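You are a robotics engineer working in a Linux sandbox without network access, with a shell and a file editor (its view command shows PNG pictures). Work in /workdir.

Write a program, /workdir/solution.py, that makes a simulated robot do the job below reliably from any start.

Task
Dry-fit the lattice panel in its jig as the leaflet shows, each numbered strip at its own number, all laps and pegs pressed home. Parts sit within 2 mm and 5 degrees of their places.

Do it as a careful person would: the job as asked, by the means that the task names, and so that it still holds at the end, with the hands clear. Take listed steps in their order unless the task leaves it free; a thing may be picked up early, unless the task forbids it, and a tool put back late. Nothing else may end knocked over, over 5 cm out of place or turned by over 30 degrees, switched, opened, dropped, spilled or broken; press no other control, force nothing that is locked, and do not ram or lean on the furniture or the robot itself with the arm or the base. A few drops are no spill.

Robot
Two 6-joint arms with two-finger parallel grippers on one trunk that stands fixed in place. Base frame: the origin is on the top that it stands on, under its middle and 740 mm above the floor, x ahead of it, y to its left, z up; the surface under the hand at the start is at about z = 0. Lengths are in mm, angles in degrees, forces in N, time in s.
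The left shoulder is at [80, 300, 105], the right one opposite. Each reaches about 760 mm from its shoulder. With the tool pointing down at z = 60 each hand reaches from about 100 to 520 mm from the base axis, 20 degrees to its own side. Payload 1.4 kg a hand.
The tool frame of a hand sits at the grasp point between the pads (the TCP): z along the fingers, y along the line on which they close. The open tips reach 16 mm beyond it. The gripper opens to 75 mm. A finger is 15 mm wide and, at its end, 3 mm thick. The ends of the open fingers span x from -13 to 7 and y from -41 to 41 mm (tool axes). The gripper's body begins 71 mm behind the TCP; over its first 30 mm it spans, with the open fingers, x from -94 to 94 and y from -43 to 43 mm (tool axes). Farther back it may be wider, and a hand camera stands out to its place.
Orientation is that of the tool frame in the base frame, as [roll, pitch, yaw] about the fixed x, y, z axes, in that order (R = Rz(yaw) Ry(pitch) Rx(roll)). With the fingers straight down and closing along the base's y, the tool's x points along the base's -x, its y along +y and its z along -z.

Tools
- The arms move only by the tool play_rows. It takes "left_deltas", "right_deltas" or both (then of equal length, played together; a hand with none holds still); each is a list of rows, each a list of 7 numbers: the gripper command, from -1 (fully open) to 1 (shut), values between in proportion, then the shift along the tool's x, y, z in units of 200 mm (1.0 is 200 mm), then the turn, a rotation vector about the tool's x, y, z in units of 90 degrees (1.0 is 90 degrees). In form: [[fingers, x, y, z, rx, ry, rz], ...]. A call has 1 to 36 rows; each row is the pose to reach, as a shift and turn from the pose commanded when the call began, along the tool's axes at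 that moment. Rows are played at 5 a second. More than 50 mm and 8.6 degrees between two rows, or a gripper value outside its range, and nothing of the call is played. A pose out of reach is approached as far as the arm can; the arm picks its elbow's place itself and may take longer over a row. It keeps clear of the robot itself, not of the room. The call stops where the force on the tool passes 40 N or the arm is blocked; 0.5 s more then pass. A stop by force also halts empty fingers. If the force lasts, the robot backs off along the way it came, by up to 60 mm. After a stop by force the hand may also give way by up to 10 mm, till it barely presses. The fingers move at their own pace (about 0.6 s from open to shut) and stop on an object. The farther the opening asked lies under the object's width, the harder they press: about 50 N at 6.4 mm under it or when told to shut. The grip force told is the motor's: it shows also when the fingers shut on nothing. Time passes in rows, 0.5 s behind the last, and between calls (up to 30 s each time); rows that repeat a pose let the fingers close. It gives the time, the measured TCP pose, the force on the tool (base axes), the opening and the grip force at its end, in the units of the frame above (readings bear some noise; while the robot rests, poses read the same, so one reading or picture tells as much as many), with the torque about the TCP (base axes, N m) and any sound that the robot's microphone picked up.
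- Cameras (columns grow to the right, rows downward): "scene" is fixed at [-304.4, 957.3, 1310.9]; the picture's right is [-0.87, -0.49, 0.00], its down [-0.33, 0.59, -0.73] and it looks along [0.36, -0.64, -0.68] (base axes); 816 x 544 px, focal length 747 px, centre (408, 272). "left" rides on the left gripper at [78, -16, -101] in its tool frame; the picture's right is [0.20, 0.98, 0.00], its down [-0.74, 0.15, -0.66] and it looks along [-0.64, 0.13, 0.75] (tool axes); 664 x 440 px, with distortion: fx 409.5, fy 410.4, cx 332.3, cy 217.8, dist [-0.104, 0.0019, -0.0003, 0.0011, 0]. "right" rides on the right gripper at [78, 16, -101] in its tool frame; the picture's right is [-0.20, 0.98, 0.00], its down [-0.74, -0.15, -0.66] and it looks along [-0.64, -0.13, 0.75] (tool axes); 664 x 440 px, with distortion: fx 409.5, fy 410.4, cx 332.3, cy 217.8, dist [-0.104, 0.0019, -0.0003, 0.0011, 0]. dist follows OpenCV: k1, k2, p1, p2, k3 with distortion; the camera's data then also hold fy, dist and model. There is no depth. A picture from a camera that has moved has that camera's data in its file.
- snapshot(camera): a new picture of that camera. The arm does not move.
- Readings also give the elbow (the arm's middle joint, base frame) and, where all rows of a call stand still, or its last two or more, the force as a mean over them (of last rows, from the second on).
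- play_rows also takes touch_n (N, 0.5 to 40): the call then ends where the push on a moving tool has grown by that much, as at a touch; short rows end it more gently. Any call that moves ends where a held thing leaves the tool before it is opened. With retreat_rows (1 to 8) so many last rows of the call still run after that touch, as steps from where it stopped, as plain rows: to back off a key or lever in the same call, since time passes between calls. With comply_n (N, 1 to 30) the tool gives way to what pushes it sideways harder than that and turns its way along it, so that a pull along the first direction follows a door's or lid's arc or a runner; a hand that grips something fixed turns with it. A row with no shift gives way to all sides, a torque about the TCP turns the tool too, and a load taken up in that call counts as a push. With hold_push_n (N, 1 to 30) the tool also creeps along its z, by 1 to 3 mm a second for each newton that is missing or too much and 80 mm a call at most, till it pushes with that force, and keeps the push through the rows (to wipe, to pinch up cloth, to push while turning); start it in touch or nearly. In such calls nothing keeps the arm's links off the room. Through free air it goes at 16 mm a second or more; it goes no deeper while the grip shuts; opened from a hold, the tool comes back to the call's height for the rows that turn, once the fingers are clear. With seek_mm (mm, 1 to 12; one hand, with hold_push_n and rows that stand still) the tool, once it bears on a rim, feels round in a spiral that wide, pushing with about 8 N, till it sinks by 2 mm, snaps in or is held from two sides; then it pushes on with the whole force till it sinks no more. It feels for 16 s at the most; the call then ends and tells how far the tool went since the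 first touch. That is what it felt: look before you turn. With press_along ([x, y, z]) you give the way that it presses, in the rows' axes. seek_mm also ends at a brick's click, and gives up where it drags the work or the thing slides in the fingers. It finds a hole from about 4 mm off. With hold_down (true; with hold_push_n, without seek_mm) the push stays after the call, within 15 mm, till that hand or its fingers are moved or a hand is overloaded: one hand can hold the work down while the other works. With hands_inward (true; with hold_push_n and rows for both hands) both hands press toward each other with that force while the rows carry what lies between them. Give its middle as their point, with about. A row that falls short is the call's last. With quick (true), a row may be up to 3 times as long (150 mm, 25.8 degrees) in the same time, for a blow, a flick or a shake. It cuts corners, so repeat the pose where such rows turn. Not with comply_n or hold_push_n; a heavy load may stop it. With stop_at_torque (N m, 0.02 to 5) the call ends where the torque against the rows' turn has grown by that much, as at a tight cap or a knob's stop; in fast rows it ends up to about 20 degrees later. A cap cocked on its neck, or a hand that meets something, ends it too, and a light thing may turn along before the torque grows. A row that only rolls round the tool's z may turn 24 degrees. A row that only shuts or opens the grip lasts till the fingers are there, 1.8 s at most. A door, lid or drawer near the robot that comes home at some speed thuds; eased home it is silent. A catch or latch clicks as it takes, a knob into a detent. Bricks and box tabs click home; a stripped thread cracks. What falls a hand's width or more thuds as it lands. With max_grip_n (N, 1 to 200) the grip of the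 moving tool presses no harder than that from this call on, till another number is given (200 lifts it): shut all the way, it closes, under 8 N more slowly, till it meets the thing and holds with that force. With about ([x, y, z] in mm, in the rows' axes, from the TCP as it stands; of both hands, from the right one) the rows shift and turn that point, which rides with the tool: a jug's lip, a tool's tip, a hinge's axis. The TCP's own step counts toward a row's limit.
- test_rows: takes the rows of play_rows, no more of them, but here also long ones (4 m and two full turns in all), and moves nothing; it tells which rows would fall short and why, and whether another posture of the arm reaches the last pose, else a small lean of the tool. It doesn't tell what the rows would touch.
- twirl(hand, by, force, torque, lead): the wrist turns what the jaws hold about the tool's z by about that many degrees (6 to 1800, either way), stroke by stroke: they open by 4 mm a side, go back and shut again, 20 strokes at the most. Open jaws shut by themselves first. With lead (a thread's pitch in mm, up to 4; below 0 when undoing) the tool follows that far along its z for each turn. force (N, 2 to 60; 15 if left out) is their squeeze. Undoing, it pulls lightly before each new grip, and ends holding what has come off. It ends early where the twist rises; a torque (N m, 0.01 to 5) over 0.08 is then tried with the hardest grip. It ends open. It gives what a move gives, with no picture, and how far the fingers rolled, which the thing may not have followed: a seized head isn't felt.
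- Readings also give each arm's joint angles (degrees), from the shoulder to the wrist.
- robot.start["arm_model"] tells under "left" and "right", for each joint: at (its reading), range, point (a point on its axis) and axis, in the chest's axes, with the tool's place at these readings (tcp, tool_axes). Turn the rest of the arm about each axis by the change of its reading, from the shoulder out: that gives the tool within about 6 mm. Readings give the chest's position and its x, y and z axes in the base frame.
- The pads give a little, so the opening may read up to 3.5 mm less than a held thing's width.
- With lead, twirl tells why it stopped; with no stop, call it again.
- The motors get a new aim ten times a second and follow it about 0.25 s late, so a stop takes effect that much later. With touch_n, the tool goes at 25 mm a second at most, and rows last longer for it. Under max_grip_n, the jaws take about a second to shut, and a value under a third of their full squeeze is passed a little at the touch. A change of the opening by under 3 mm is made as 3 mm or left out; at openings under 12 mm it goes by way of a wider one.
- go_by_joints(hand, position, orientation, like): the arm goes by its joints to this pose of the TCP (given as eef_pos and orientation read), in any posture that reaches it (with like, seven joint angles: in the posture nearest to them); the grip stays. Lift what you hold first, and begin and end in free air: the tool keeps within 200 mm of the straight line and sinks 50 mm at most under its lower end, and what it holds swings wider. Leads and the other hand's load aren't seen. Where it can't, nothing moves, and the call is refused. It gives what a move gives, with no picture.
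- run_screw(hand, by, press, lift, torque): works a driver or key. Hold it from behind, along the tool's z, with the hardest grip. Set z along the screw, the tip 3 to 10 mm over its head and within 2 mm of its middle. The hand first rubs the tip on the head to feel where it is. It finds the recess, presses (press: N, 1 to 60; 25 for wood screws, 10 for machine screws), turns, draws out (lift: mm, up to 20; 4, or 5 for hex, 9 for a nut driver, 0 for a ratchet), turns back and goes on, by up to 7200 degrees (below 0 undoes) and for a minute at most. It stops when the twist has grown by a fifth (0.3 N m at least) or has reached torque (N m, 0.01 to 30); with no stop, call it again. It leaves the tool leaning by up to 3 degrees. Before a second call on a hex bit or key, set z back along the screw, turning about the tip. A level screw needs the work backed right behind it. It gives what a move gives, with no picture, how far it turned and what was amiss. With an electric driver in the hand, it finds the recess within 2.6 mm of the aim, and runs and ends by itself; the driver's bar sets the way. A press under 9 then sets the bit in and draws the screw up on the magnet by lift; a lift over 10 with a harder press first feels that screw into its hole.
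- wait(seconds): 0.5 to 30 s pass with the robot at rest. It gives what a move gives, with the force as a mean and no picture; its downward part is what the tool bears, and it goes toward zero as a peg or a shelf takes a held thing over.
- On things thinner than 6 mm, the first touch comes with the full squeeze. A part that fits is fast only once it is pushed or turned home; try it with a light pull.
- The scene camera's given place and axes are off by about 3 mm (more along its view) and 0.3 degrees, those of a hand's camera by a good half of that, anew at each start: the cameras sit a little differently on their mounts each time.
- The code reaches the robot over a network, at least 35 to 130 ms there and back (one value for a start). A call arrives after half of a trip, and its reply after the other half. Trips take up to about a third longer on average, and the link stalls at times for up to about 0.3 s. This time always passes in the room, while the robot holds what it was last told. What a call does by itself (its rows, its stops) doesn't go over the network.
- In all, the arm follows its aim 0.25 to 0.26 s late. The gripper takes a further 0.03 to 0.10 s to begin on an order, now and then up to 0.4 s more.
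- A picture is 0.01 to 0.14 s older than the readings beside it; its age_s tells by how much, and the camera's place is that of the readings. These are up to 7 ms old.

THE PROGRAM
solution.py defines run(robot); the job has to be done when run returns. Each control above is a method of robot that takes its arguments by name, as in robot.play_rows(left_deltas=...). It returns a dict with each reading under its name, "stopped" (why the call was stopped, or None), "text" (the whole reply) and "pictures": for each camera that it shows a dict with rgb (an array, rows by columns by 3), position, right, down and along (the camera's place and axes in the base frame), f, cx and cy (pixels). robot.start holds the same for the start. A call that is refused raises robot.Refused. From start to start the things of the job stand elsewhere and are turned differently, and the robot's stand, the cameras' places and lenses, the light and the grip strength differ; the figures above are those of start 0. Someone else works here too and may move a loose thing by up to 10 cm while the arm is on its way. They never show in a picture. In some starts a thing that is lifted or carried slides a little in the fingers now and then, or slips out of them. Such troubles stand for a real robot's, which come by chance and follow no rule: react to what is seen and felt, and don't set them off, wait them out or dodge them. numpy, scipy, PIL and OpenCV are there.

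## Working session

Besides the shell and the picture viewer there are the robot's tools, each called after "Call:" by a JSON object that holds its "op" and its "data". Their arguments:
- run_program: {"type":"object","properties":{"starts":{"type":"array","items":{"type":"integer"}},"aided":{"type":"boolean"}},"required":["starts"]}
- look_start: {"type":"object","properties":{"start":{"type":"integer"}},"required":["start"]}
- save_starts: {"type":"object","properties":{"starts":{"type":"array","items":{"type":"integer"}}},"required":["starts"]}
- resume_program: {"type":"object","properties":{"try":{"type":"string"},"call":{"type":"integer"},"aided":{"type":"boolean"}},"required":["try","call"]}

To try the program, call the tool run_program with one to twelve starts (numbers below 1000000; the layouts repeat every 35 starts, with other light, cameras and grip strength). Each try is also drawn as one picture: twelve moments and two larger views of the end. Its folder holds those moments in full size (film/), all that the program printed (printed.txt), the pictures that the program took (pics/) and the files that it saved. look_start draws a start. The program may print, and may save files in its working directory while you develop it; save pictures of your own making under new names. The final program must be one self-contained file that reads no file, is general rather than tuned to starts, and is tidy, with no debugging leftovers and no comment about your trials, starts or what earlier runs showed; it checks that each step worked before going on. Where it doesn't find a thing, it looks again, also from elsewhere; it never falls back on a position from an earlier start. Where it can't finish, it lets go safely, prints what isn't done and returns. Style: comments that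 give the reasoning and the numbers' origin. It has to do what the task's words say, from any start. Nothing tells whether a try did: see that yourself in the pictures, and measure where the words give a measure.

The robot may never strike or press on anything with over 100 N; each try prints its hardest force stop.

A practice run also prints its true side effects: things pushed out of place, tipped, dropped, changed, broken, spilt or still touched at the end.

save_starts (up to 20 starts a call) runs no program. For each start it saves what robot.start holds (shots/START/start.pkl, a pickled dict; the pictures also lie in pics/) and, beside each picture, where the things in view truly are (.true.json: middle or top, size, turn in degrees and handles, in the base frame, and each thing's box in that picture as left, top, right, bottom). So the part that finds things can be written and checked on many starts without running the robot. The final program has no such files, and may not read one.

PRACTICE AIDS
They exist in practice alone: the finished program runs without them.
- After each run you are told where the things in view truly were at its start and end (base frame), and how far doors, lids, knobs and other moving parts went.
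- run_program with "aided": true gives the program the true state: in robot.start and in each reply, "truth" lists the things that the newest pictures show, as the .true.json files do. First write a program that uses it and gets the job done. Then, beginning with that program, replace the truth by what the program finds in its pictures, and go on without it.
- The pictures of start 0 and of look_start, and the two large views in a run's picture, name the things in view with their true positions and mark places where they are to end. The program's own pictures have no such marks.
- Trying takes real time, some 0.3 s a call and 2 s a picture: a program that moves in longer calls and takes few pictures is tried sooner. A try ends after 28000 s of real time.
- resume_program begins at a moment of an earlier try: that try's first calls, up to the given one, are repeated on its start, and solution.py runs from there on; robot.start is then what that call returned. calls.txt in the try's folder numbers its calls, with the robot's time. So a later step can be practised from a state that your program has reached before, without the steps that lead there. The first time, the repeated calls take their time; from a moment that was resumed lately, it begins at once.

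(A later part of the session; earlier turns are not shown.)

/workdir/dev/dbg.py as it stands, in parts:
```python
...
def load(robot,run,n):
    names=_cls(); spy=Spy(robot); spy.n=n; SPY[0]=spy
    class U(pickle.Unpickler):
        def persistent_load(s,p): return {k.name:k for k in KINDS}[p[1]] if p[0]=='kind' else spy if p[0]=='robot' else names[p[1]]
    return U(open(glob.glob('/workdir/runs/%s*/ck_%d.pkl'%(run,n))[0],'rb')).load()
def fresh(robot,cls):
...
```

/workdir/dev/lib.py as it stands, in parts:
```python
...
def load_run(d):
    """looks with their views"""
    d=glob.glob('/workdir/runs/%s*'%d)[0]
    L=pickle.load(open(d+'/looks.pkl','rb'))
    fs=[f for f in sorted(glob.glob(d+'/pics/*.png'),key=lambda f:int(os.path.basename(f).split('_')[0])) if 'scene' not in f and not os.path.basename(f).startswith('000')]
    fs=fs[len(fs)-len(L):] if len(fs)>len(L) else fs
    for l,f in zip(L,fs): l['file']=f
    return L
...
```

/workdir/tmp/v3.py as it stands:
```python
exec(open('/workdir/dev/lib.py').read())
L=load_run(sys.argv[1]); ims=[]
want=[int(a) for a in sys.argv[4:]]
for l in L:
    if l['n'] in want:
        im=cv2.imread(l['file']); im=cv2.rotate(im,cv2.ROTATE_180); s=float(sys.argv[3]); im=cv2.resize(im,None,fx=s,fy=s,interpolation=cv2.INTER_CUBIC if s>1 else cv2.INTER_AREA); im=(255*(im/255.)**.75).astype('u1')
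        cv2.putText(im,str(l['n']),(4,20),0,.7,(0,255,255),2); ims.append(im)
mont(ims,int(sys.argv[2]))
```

View /workdir/tmp/a.png

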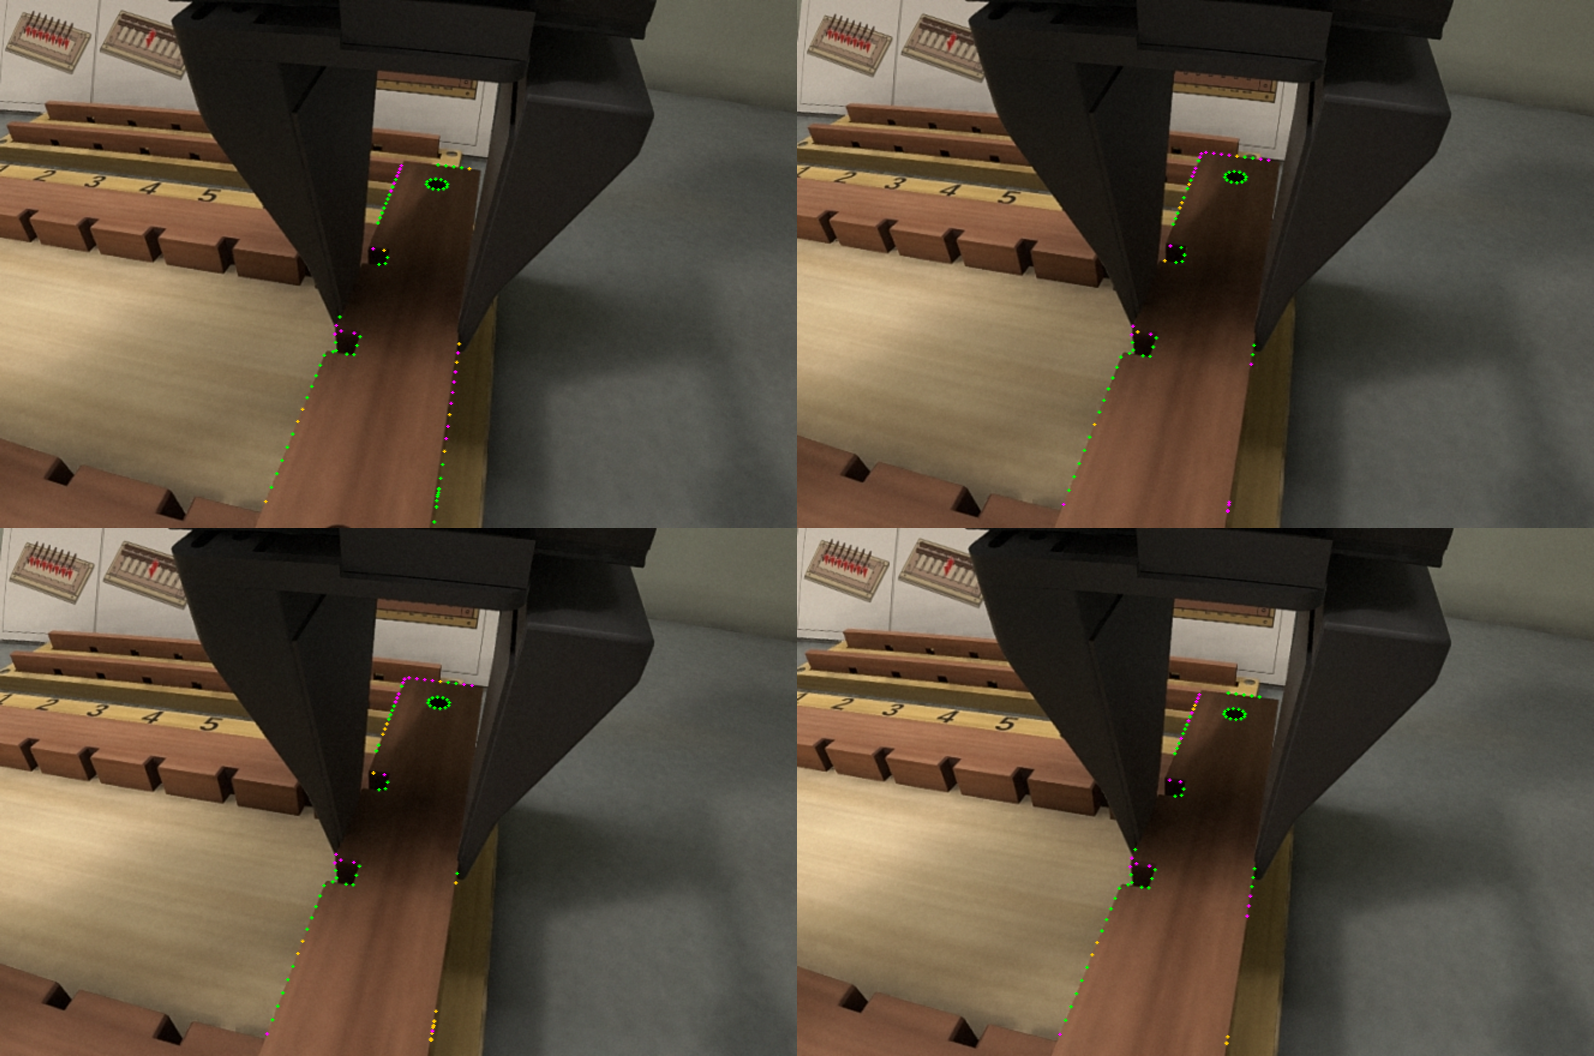

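```bash
cd /workdir && sed -i "s|d=glob.glob('/workdir/runs/%s\*'%d)\[0\]|d=sorted(glob.glob('/workdir/runs/%s*'%d))[0]|" dev/lib.py && sed -i "s|glob.glob('/workdir/runs/%s\*/ck_%d.pkl'%(run,n))\[0\]|sorted(glob.glob('/workdir/runs/%s*/ck_%d.pkl'%(run,n)))[0]|" dev/dbg.py && OMP_NUM_THREADS=1 python3 tmp/v3.py 027_start2 3 0.7 39 100 102 104 111 113
```

```text
(no output)
```

View /workdir/tmp/a.png

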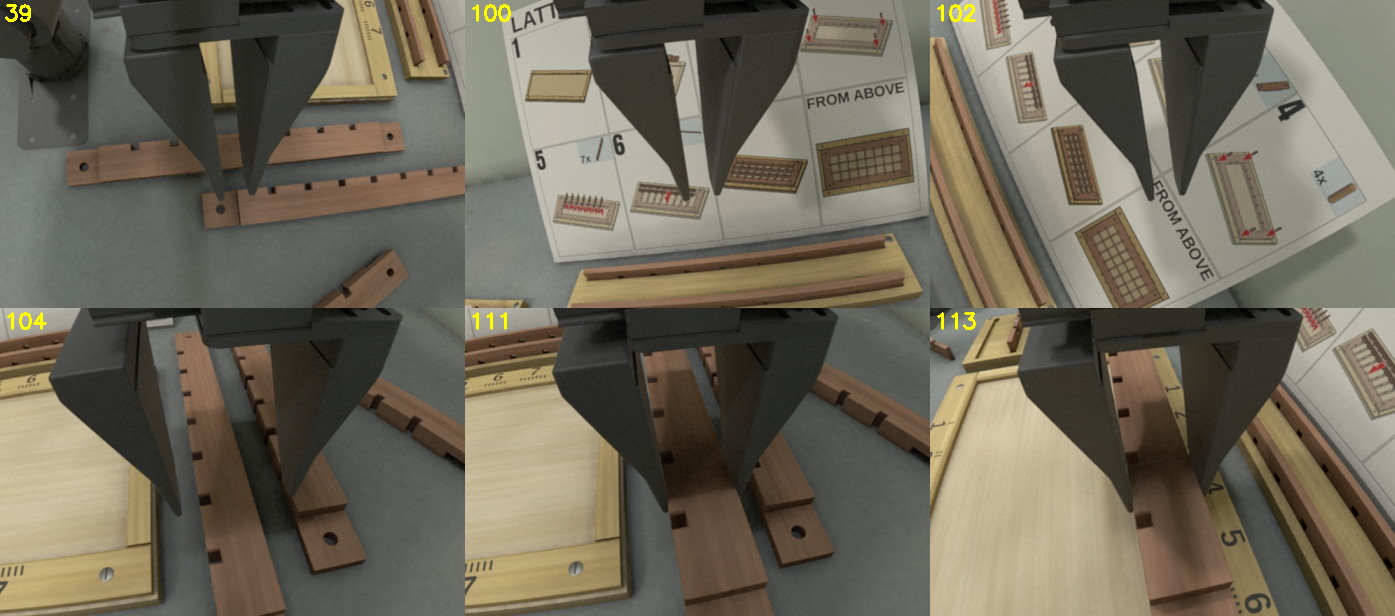

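```bash
cd /workdir && grep -v "look right\|look left" runs/027_start7/log.txt | cut -c1-200 | head -90
```

```text
ck 115 t 349
    115 plan 1.21 stile right [-20.32   0.    24.71   0.   170.     0.  ] [  50.36 -244.63    0.26   -0.28   -0.2     0.04] -> goal [67.  0. 12.  0.  0. 90.]
    117 refit [-1.02 -0.59  0.02 -0.05  0.08 -0.08]
    122 gripped [ 0.37 -0.49  0.85  0.11 -0.02 -0.17] 31.3 [-0.2 -0.5 -0.1]
    124 in hand [ 0.16  0.04  0.2  -0.05 -0.17  0.32] 0.75 108 | [ 0.07  0.07  0.35 -0.04 -0.15  0.32] 0.75 108
    126 in hand [ 0.03 -0.01  0.05 -0.07  0.03 -0.01] 0.59 99 | [-0.02  0.    0.12 -0.07  0.04 -0.01] 0.59 100
    sink 4 0.0,-0.2,8.3 v0.3,-0.7,4.2 ~-1.0,1.8,0.2 P-2.3,1.3,-0.3
ck 137 t 389
    139 plan 7.12 stile right [-18.25   0.    24.     0.   180.     0.  ] [  30.03 -298.68    0.96   -0.18    0.01   -0.81] -> stop [ -54.99 -397.12    0.      0.      0.     45.  ]
    141 refit [-1.69 -0.52  0.58 -0.09 -0.15 -0.22]
    146 gripped [ 0.71  0.51  1.34 -0.07  0.1  -0.1 ] 31.3 [ 0.   0.5 -0.9]
    148 in hand [ 0.97  0.07 -0.36 -0.1  -0.08  0.45] 0.73 93 | [ 1.13  0.02 -0.65 -0.12 -0.08  0.43] 0.74 95
    150 in hand [ 0.09 -0.14 -0.15 -0.1  -0.   -0.01] 0.73 97 | [ 0.12 -0.18 -0.35 -0.11  0.13 -0.05] 0.73 96
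    155 down [-2.42  2.78 11.25 -0.12  0.44 -0.11] [-0.2  2.  13.6]
Setback: something is in the way of the stile.
ck 155 t 417
    159 in hand [ 0.23 -0.32 -0.06 -0.04 -0.8  -0.73] 0.52 95 | [ 0.26 -0.1  -0.56 -0.13 -4.13 -0.15] 0.83 85
    164 down [ 1.23  0.22  1.06 -0.1  -0.28  0.16] [ 1.  -0.3  2.1]
    167 plan 7.76 stile right [-18.25   0.    24.     0.   180.     0.  ] [  46.8  -324.32    0.      0.      0.    -29.84] -> stop [ -56.78 -397.13    0.     -0.     -0.   -135.  ]
    169 refit [ 0.05  0.04  1.11 -0.03 -0.25 -0.17]
    174 gripped [-0.14 -0.71 -0.09  0.02  0.04  0.14] 31.3 [-0.5  0.9  1. ]
    176 in hand [ 0.36 -0.14  0.02 -0.07 -0.04  0.03] 0.83 95 | [ 0.37 -0.13  0.03 -0.07 -0.1   0.05] 0.83 95
    178 in hand [ 0.1  -0.01 -0.02  0.01 -0.08  0.06] 0.6 95 | [ 0.14 -0.01 -0.06  0.01 -0.17  0.09] 0.6 94
    183 down [ 1.29 -2.95 12.12  0.21 -0.06 -0.11] [-3.2  0.5 14. ]
Setback: something is in the way of the stile.
ck 183 t 462
    187 in hand [ 0.55  0.05  0.42 -0.    0.98  0.68] 0.65 86 | [-0.29  0.03  0.55  0.04  3.4  -0.05] 0.79 99
    192 down [-0.27 -0.78  9.21 -0.04  0.08  0.32] [-0.4 -0.2 14.8]
Setback: something is in the way of the stile.
ck 192 t 479
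    196 in hand [ 0.37 -0.22 -0.16 -0.01 -0.78 -0.55] 0.45 99 | [ 0.28  0.05 -0.17 -0.08 -3.77  0.09] 0.69 93
    201 down [-0.78  1.01  7.74 -0.19  0.09  0.05] [-0.5  1.3  7.3]
Setback: something is in the way of the stile.
ck 201 t 497
    205 in hand [0.32 0.14 0.37 0.04 0.93 0.3 ] 0.75 92 | [ 0.01  0.04  0.23 -0.01  2.17 -0.03] 0.83 96
    210 down [ 2.03 -0.04  1.72 -0.34 -0.36 -0.08] [ 0.1 -0.2  4.4]
    213 plan 7.1 stile right [-21.78   0.    25.09 177.27  -0.    31.26] [ -95.94 -391.37    0.     -0.      0.    -90.08] -> goal [-67.   0.  12.   0.   0. -90.]
    216 refit [-0.34 -0.23  1.49  0.03 -0.05 -0.4 ]
    221 gripped [-1.2  -0.91 -0.18  0.1   0.04 -0.3 ] 31.3 [-1.1 -0.2  0. ]
  ! 222 ['stopped in row 8 (right hand): the held thing left the tool; the commanded pose is now the measured one']
Setback: the right arm was stopped: stopped in row 8 (right hand): the held thing left the tool; the commanded pose is now the measured one.
ck 222 t 540
    222 DROPPED stile [ -93.43 -394.25   34.88    0.14   -1.14  -90.28]
    227 plan 4.33 stile right [-55.83   0.    24.8  179.32  -0.    15.69] [ -95.2  -390.5     1.44   -0.16   -0.18  -89.44] -> goal [-67.   0.  12.   0.   0. -90.]
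    229 refit [-0.38 -0.16  0.19  0.05 -0.21 -0.09]
    234 gripped [ 0.71  0.72 -0.15 -0.19 -0.04  0.06] 31.3 [ 0.1 -0.1  0.5]
    236 in hand [-0.04  0.11  0.14  0.03 -0.01  0.22] 0.62 87 | [-0.14  0.05  0.61  0.04 -0.25  0.18] 0.62 86
    238 in hand [-0.02  0.07 -0.13 -0.04  0.06  0.04] 0.53 87 | [-0.17  0.26 -0.91 -0.02  0.44  0.14] 0.57 84
    sink 3 -0.1,-0.7,8.9 v1.3,-0.3,1.5 P-1.0,-0.4,-0.3
ck 248 t 578
    259 seating st[ 0.1 -0.7]0.5 st[ 0.1 -0.1]0.4
    259 seating
ck 259 t 613
    344 tug [  22.03 -506.16    1.41   -0.15    0.44  174.75] [   5.64   -0.74   24.98 -177.21   -5.61    2.24] 75 [-59.06  65.41]
    346 refit [ 0.37 -0.33  0.67 -0.01  0.04  0.02]
    351 gripped [-0.25 -0.02 -0.99  0.14 -0.02  0.16] 30.9 [ 0.1 -0.3 -0.3]
ck 355 t 916
Setback: no rail is found that can be brought to its place.
ck 433 t 1110
Setback: no rail is found that can be brought to its place.
ck 502 t 1251
Setback: no rail is found that can be brought to its place.
ck 582 t 1470
Setback: no rail is found that can be brought to its place.
ck 673 t 1754
Setback: no rail is found that can be brought to its place.
ck 765 t 2021
Setback: no rail is found that can be brought to its place.
ck 850 t 2277
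Setback: no rail is found that can be brought to its place.
Giving up: the rails could not be fitted
Not done: rail (right), rail (left), peg (far right), peg (near right), peg (far left), peg (near left), cross strip (1), cross strip (2), cross strip (3), cross strip (4), cross strip (5), cross stri
END calls 933 pics 331 cpu 246
```

View /workdir/runs/027_start7/film.png

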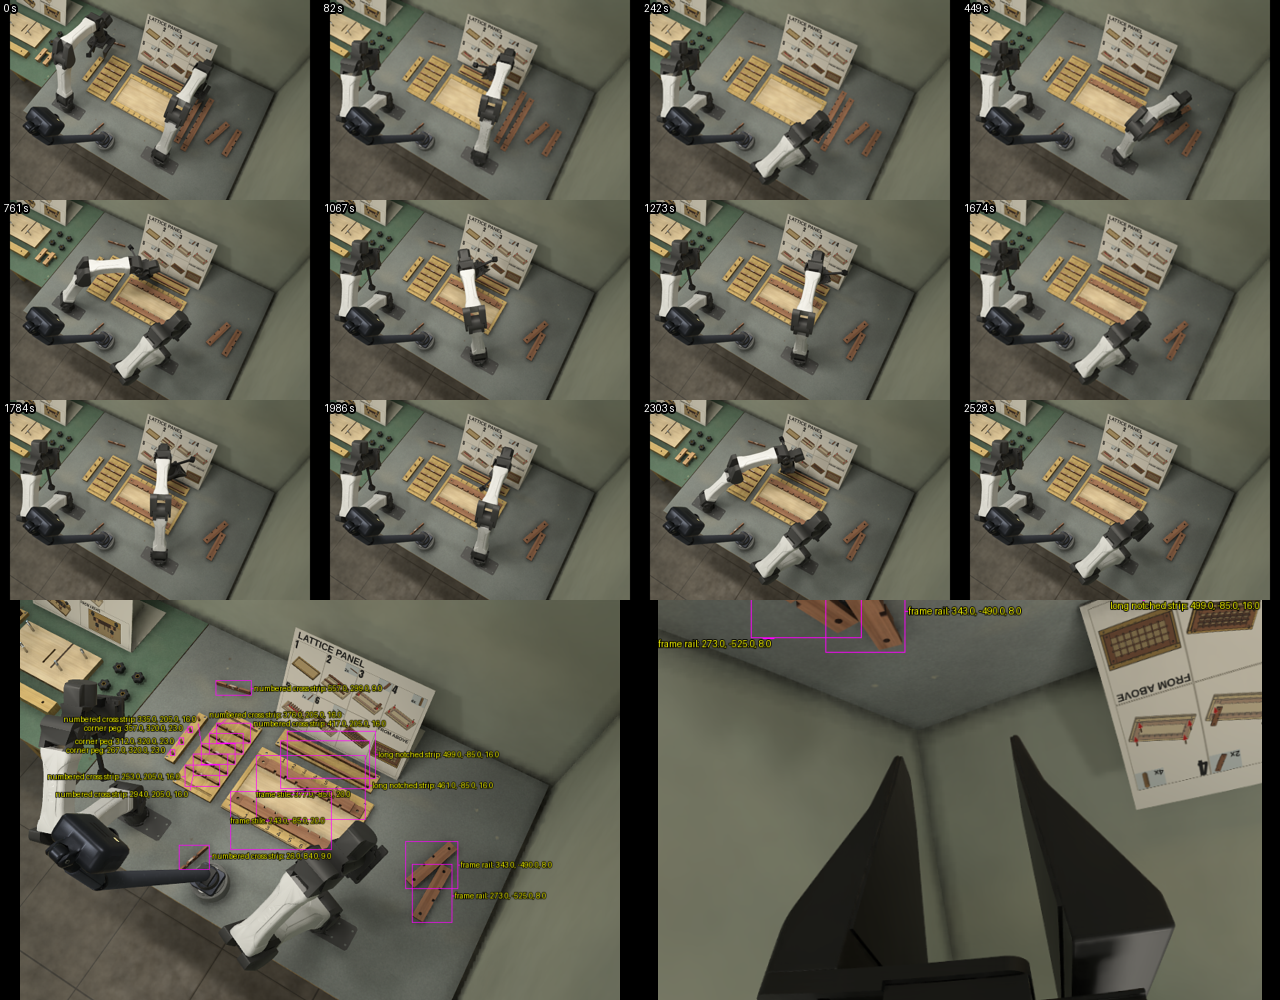

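```bash
cd /workdir && for s in 9 10 23; do echo == $s; grep -v "look right\|look left\|in hand\|refit\|gripped" runs/027_start$s/log.txt | cut -c1-260 | awk '!/^ck/' | head -60; done; echo == 21; cut -c1-200 runs/027_start21/log.txt | head -30
```

```text
== 9
    122 plan 1.91 stile right [-20.32   0.    24.71   0.   170.     0.  ] [  13.83 -318.84    2.28   -0.02    0.14   -1.9 ] -> goal [67.  0. 12.  0.  0. 90.]
    sink 3 -0.5,-0.4,8.7 v-0.0,1.6,2.0 P-0.5,1.4,-0.1
    146 plan 7.68 stile right [ 17.75   0.    24.     0.   180.     0.  ] [ -29.06 -239.27    0.      0.26    0.18   -7.03] -> stop [  -5.77 -372.53    0.      0.      0.     90.  ]
    162 down [-0.47 -0.51  0.9  -0.27  0.17 -0.14] [-0.5 -0.3  3. ]
    167 plan 1.44 stile right [  20.32    0.     24.71 -179.32    0.     15.69] [  -5.26 -373.      0.     -0.      0.     89.86] -> goal [-67.   0.  12.   0.   0. -90.]
    sink 4 0.4,1.4,9.9 v0.0,0.8,2.3 P0.2,1.0,2.0 P0.1,0.5,-0.0
    201 seating st[-0.3 -0.2]0.7 st[-0.2 -0.1]0.4
    201 seating
    201 plan 1.65 rail right [ -0.25   0.    24.     0.   180.     0.  ] [ 102.46 -458.01    4.19   -0.69    0.16   91.78] -> goal [   0. -157.   12.    0.    0.    0.]
Setback: the rail is not where it was.
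    206 plan 2.23 rail right [-36.25   0.    24.     0.   180.     0.  ] [ 117.9  -376.51    0.04   -0.24   -0.03   91.78] -> goal [   0. -157.   12.    0.    0.    0.]
    sink 5 2.1,-0.3,8.3 >-1.9,-1.3,7.7 t-2.7,0.3,5.4 ~-2.2,-0.4,1.8 P-1.0,1.0,0.2
    232 plan 8.88 rail right [   7.12    0.     23.79 -169.14    0.     61.56] [ 296.72 -404.76    3.6    -0.5     0.14  134.73] -> goal [  0. 157.  12.   0.   0. 180.]
Trying again, as the rail is stuck 4 mm over its place.
    sink 15 2.5,0.1,9.7 >-9.7,-0.9,12.6 t-17.2,0.2,6.9 ~-7.3,0.5,7.2 ~-4.8,-0.3,7.0 ~-4.4,0.4,7.0 ~-6.9,1.2,6.9 ~-4.9,0.6,6.7 p-3.5,1.1,4.2 ~-3.2,0.4,5.5 ~-4.7,1.1,5.4 ~-1.6,-0.8,5.4 ~-4.3,1.0,5.2 ~-3.5,0.9,5.5 p-1.3,0.7,4.2
Trying again, as the rail is stuck 4 mm over its place.
    sink 15 -2.6,-0.2,5.1 >0.8,0.0,5.8 t3.5,-0.9,6.5 ~4.1,-0.7,6.8 ~2.0,-0.7,6.9 ~2.5,0.2,7.1 ~2.5,-2.6,6.5 ~3.2,-0.3,6.6 p1.9,0.5,4.2 ~1.6,0.7,4.9 ~1.3,0.5,4.7 ~3.2,-0.4,4.8 ~3.9,-0.5,4.9 ~2.8,0.8,4.8 p2.0,1.0,4.1
Setback: the right arm does not reach that far.
    304 down [-0.01  0.36  0.82  0.01  0.    0.04] [ 1.3 -0.3  2.7]
    307 plan 9.18 rail right [   2.32    0.     24.71 -179.32    0.     15.69] [ 159.31 -484.19    0.     -0.      0.   -179.96] -> stop [-239.84   65.07    0.      0.      0.    165.  ]
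    324 down [ 0.69 -0.96  1.01 -0.07 -0.04  0.17] [-0.3  0.6  1.3]
    329 plan 1.91 rail left [   4.25    0.     24.92 -177.27    0.     31.26] [-240.26   66.18   -0.     -0.      0.    165.17] -> goal [  0. 157.  12.   0.   0. 180.]
Trying again, as the rail is stuck 5 mm over its place.
    sink 11 -2.1,0.6,7.6 >0.5,0.7,6.5 t1.2,1.2,6.7 ~1.1,0.8,7.2 ~0.4,-0.4,7.5 ~1.0,1.0,7.6 ~0.6,-0.5,6.8 ~1.3,2.1,6.4 p0.6,2.4,5.2 ~0.9,-0.6,5.0 p0.6,0.4,5.0
Trying again, as the rail is stuck 7 mm over its place.
    sink 9 -3.1,-0.7,7.9 >1.1,0.6,7.4 t1.3,-0.3,6.7 ~1.4,0.6,7.4 ~0.8,0.3,7.6 ~1.0,0.8,7.3 ~0.6,1.5,7.5 ~0.7,-1.4,7.3 p0.5,-0.2,6.5
Setback: the rail is stuck 6 mm over its place.
    sink 9 -2.9,0.3,8.7 >0.7,-0.1,7.2 t1.9,0.7,6.8 ~1.3,0.7,7.4 ~0.9,0.1,7.6 ~0.8,0.6,7.8 ~1.1,-0.5,7.1 ~1.8,0.8,7.0 p1.0,1.2,6.5
    403 down [-0.48 -0.23  0.9  -0.1   0.16  0.06] [ 0.4 -0.1  0.4]
    406 plan 2.41 rail left [ -33.68    0.     24.71 -179.32    0.     15.69] [-157.6   -90.77   -0.     -0.     -0.     90.06] -> goal [  0. 157.  12.   0.   0. 180.]
Trying again, as the rail is stuck 6 mm over its place.
    sink 9 2.1,0.3,11.0 >-12.7,2.3,8.8 t-14.3,2.1,6.8 ~-15.4,0.4,5.7 ~-14.8,1.6,5.4 ~-13.8,-0.3,5.5 ~-13.0,-0.7,5.6 ~-13.0,-0.4,5.6 p-9.9,-1.1,6.5
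    sink 7 -2.7,-0.5,8.3 >1.9,-1.3,8.7 t2.3,-2.0,5.7 ~1.6,-1.5,6.1 ~1.7,1.0,3.6 ~1.9,0.7,1.4 P1.6,1.7,0.0
    462 seating st[-0.3 -0.3]0.8 st[-0.8 -0.4]0.6 ra[-0.3 -0.8]0.3 ra[-0.3  0.1]0.4
    462 seating
    564 plan 2.92 peg left [ -4.18   0.    37.61   0.   150.     0.  ] [ 92.5 405.    5.    0.    0.    0. ] -> goal [  67. -157.   12.    0.    0.    0.]
    sink 8 0.0,-0.3,17.7 v1.1,0.2,13.9 ~1.4,-2.6,10.9 p0.8,-1.4,4.4 v1.1,0.4,4.9 ~0.2,1.2,5.4 p0.2,-1.2,-2.1 P-0.1,-0.7,-2.2
    681 plan 1.72 peg left [ -3.16   0.    37.92   0.   160.     0.  ] [ 47.5 405.    5.    0.    0.    0. ] -> goal [ -67. -157.   12.    0.    0.    0.]
    sink 5 -0.2,-0.5,17.0 v0.7,-0.7,13.5 ~-0.6,-1.3,11.5 p-1.5,-1.1,-2.3 P-1.6,-1.2,-2.4
Setback: no peg is found that can be brought to its place.
Setback: no peg is found that can be brought to its place.
Setback: no peg is found that can be brought to its place.
Setback: no peg is found that can be brought to its place.
Setback: no peg is found that can be brought to its place.
Setback: no peg is found that can be brought to its place.
Setback: no peg is found that can be brought to its place.
Giving up: the pegs could not be fitted
Not done: peg (far left), peg (near left), cross strip (1), cross strip (2), cross strip (3), cross strip (4), cross strip (5), cross strip (6), cross strip (7), long strip (far), long strip (near).
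END calls 1311 pics 385 cpu 234
== 10
    113 plan 1.46 stile right [-20.32   0.    24.71   0.   170.     0.  ] [ 171.27 -275.58    0.42   -0.01   -0.     -8.84] -> goal [67.  0. 12.  0.  0. 90.]
    sink 4 0.8,-0.7,9.5 v-0.2,0.4,3.4 ~-1.4,2.0,-0.2 P-1.8,2.3,-0.5
    139 plan 7.7 stile right [-20.32   0.    24.71   0.   170.     0.  ] [  80.91 -476.78    1.29   -0.11   -0.2   -15.56] -> stop [ -75.   -363.43    0.     -0.     -0.   -135.  ]
    155 down [-2.37  0.51  0.4   0.06 -0.09  0.47] [-1.4  0.1  1.9]
    160 plan 1.18 stile right [  18.25    0.     24.   -180.      0.      0.  ] [ -72.96 -362.11    0.     -0.     -0.   -134.53] -> goal [-67.   0.  12.   0.   0. -90.]
    sink 4 1.0,0.7,7.6 v-0.1,0.9,3.3 ~0.3,-1.1,-0.1 P0.6,-1.0,-0.2
    193 seating st[-0.3  0.2]0.5 st[-0.1 -0.8]0.6
    193 seating
    193 plan 1.43 rail right [ -2.32   0.    24.71   0.   170.     0.  ] [ 174.21 -356.6     0.47   -0.05   -0.28   -3.2 ] -> goal [   0. -157.   12.    0.    0.    0.]
    sink 5 -1.8,-0.0,8.7 >0.1,-0.4,8.3 t0.4,-0.4,3.6 ~0.2,-0.1,0.9 P-0.8,-0.2,0.1
    220 plan 1.34 rail right [   2.32    0.     24.71 -179.32    0.     15.69] [-194.03 -314.17    0.64   -0.01   -0.02   63.2 ] -> goal [  0. 157.  12.   0.   0. 180.]
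Trying again, as the rail is stuck 5 mm over its place.
    sink 10 1.9,0.8,8.6 >-9.5,-4.5,8.2 t-12.8,-4.9,7.9 ~-6.7,-0.5,5.6 ~-8.1,0.6,5.3 ~-8.3,0.6,4.8 ~-8.4,0.7,4.7 ~-7.5,0.7,4.9 ~-6.6,0.5,4.8 p-5.2,1.1,5.1
    sink 5 2.9,0.0,6.5 >-1.6,-0.3,6.2 t-3.5,1.4,3.8 ~-2.0,1.0,0.0 P-0.4,1.0,-0.4
    271 seating st[ 0.6 -0.5]0.6 st[ 0.6 -0. ]0.6 ra[-0.2 -0. ]0.6 ra[ 0.  -0.4]0.6
    271 seating
    341 plan 7.18 peg left [ -1.79   0.    37.71   0.   170.     0.  ] [ 47.5 405.    5.    0.    0.    0. ] -> stop [-221.78  144.92    0.      0.      0.     60.  ]
    358 down [ 0.62  0.7   0.36  0.1  -0.    0.03] [ 0.2 -0.5  2. ]
    431 plan 1.07 peg right [ -1.79   0.    37.71   0.   170.     0.  ] [-220.94  144.51    0.      0.     -0.    -74.97] -> goal [  67. -157.   12.    0.    0.    0.]
    sink 5 -0.2,0.1,16.9 v-0.7,-0.3,14.4 ~-0.7,-0.1,14.1 p0.1,-0.3,-0.5 P0.6,-0.1,-0.6
    519 plan 7.28 peg left [ -1.79   0.    37.71   0.   170.     0.  ] [ 92.5 405.    5.    0.    0.    0. ] -> stop [-225.36  155.81    0.     -0.     -0.   -165.  ]
    536 down [-0.21  0.24 -0.11 -0.    0.2  -0.08] [ 0.3 -1.3  3.1]
    606 plan 1.11 peg right [ -1.79   0.    37.71   0.   170.     0.  ] [-225.18  156.08   -0.      0.     -0.    -75.08] -> goal [ -67. -157.   12.    0.    0.    0.]
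    sink 8 0.2,-0.6,19.2 v0.3,0.2,13.6 ~-0.1,0.1,12.6 p0.4,0.1,4.0 v0.0,-0.1,3.8 ~0.3,-0.4,3.9 p0.5,-0.1,0.0 P0.5,-0.6,-0.2
Setback: no peg is found that can be brought to its place.
Setback: no peg is found that can be brought to its place.
Setback: no peg is found that can be brought to its place.
Setback: no peg is found that can be brought to its place.
Setback: no peg is found that can be brought to its place.
Setback: no peg is found that can be brought to its place.
Setback: no peg is found that can be brought to its place.
Giving up: the pegs could not be fitted
Not done: peg (far left), peg (near left), cross strip (1), cross strip (2), cross strip (3), cross strip (4), cross strip (5), cross strip (6), cross strip (7), long strip (far), long strip (near).
END calls 1091 pics 441 cpu 250
== 23
    63 plan 1.06 stile right [-18.25   0.    24.     0.   180.     0.  ] [  76.21 -241.39   -0.27   -0.02    0.05    3.52] -> goal [67.  0. 12.  0.  0. 90.]
    sink 4 0.3,0.1,9.9 v-0.0,-1.0,3.2 ~-0.5,3.0,0.3 P0.1,3.3,0.2
    88 plan 2.89 stile right [ -53.75    0.     24.   -180.      0.      0.  ] [ 128.94 -323.31   -0.43   -0.13    0.22  179.53] -> goal [-67.   0.  12.   0.   0. -90.]
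    sink 4 1.2,-0.3,9.2 v1.0,-0.1,3.0 ~-0.3,0.2,0.8 P-0.1,0.5,0.5
    116 seating st[0.3 0.1]0.7 st[0.  0.3]0.8
    116 seating
    116 plan 8.43 rail right [   0.25    0.     24.   -180.      0.      0.  ] [-187.47 -371.51    0.99    0.13    0.26  111.15] -> stop [  30.26 -258.81    0.     -0.     -0.   -150.  ]
    133 down [ 1.14 -0.19  0.1  -0.03 -0.21 -0.43] [1.1 0.5 3.4]
    138 plan 2.6 rail right [  37.83    0.     24.8    -0.   -170.     -0.  ] [  29.18 -259.21   -0.     -0.     -0.   -150.43] -> goal [   0. -157.   12.    0.    0.    0.]
    sink 5 1.9,-0.2,8.6 >-2.4,0.3,9.9 t-2.3,0.1,4.0 ~-2.0,0.1,1.1 P-0.3,-0.3,0.2
    167 plan 1.02 rail right [   2.32    0.     24.71 -179.32    0.     15.69] [  29.46 -458.43    0.33   -0.1     0.11  101.35] -> goal [  0. 157.  12.   0.   0. 180.]
    sink 5 -2.5,0.6,8.0 >2.6,-0.4,7.5 t3.9,-0.8,4.1 ~3.8,1.1,1.3 P2.3,1.5,0.4
    205 seating st[0.2 0.2]0.2 st[ 0.9 -0.1]0.4 ra[-0.3  0.1]0.2 ra[-0.1 -0.2]0.4
    205 seating
    205 plan 3.17 peg right [ -4.18   0.    37.61   0.   150.     0.  ] [ 47.5 405.    5.    0.    0.    0. ] -> goal [  67. -157.   12.    0.    0.    0.]
    sink 6 0.3,0.1,19.0 v0.3,0.1,12.6 v1.2,0.8,4.9 ~1.1,1.0,5.1 p1.1,-1.3,-1.4 P1.3,-1.5,-2.0
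    230 plan 1.19 peg left [ -1.79   0.    37.71   0.   170.     0.  ] [ 92.5 405.    5.    0.    0.    0. ] -> goal [ 67. 157.  12.   0.   0.   0.]
    sink 8 0.5,-1.3,20.7 v0.0,-0.1,14.1 ~0.1,0.9,13.5 p-0.1,0.2,6.5 v0.2,0.7,6.4 ~0.3,-0.5,6.5 p-0.2,-1.2,-0.2 P-0.8,0.1,-1.1
    259 plan 1.16 peg left [ -1.79   0.    37.71   0.   170.     0.  ] [  2.5 405.    5.    0.    0.    0. ] -> goal [-67. 157.  12.   0.   0.   0.]
    sink 10 0.6,-0.1,20.7 v0.6,-0.9,14.7 ~0.3,-0.1,14.3 p0.0,0.1,7.3 v0.2,-0.4,7.1 ~0.5,-0.0,7.3 p1.0,-0.8,6.5 ~1.1,0.3,6.6 p0.3,0.2,-0.6 P-0.1,0.5,-1.4
Setback: no peg is found that can be brought to its place.
Setback: no peg is found that can be brought to its place.
Setback: no peg is found that can be brought to its place.
Setback: no peg is found that can be brought to its place.
Setback: no peg is found that can be brought to its place.
Setback: no peg is found that can be brought to its place.
Setback: no peg is found that can be brought to its place.
Giving up: the pegs could not be fitted
Not done: peg (near right), cross strip (1), cross strip (2), cross strip (3), cross strip (4), cross strip (5), cross strip (6), cross strip (7), long strip (far), long strip (near).
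END calls 299 pics 50 cpu 28
== 21
    53 look right [ 0.63 -0.15 -0.8  -0.15  0.03 -0.03] 0.36 248
ck 65 t 215
    65 plan 1.12 stile right [-18.25   0.    24.     0.   180.     0.  ] [  59.99 -255.74   -1.9     0.03    0.04    0.76] -> goal [67.  0. 12.  0.  0. 90.]
Setback: the stile is not where it was.
ck 69 t 228
    73 plan 1.61 stile right [ 17.75   0.    24.     0.   180.     0.  ] [ 114.57 -265.34    0.     -0.05   -0.11    0.56] -> goal [67.  0. 12.  0.  0. 90.]
    75 refit [-0.04 -0.12  0.5  -0.07 -0.13  0.13]
    80 gripped [ 0.75  0.36  1.24 -0.28  0.18  0.19] 31.3 [1.7 0.4 1.2]
    82 in hand [ 0.34 -0.13  0.15 -0.1  -0.12  0.14] 0.75 89 | [ 0.31 -0.12  0.23 -0.11 -0.19  0.17] 0.76 89
  ! 83 ['stopped in row 9 (right hand): the held thing left the tool; the commanded pose is now the measured one']
Setback: the right arm was stopped: stopped in row 9 (right hand): the held thing left the tool; the commanded pose is now the measured one.
ck 83 t 256
    83 DROPPED stile [  40.09 -229.85  198.55  -10.59  -23.73    0.87]
Setback: no stile is found that can be brought to its place.
ck 86 t 262
Setback: no stile is found that can be brought to its place.
ck 86 t 262
Setback: no stile is found that can be brought to its place.
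ck 86 t 262
Setback: no stile is found that can be brought to its place.
ck 86 t 262
Setback: no stile is found that can be brought to its place.
Giving up: the stiles could not be fitted
Not done: stile (far), stile (near), rail (right), rail (left), peg (far right), peg (near right), peg (far left), peg (near left), cross strip (1), cross strip (2), cross strip (3), cross strip (4), 
END calls 88 pics 28 cpu 84
```

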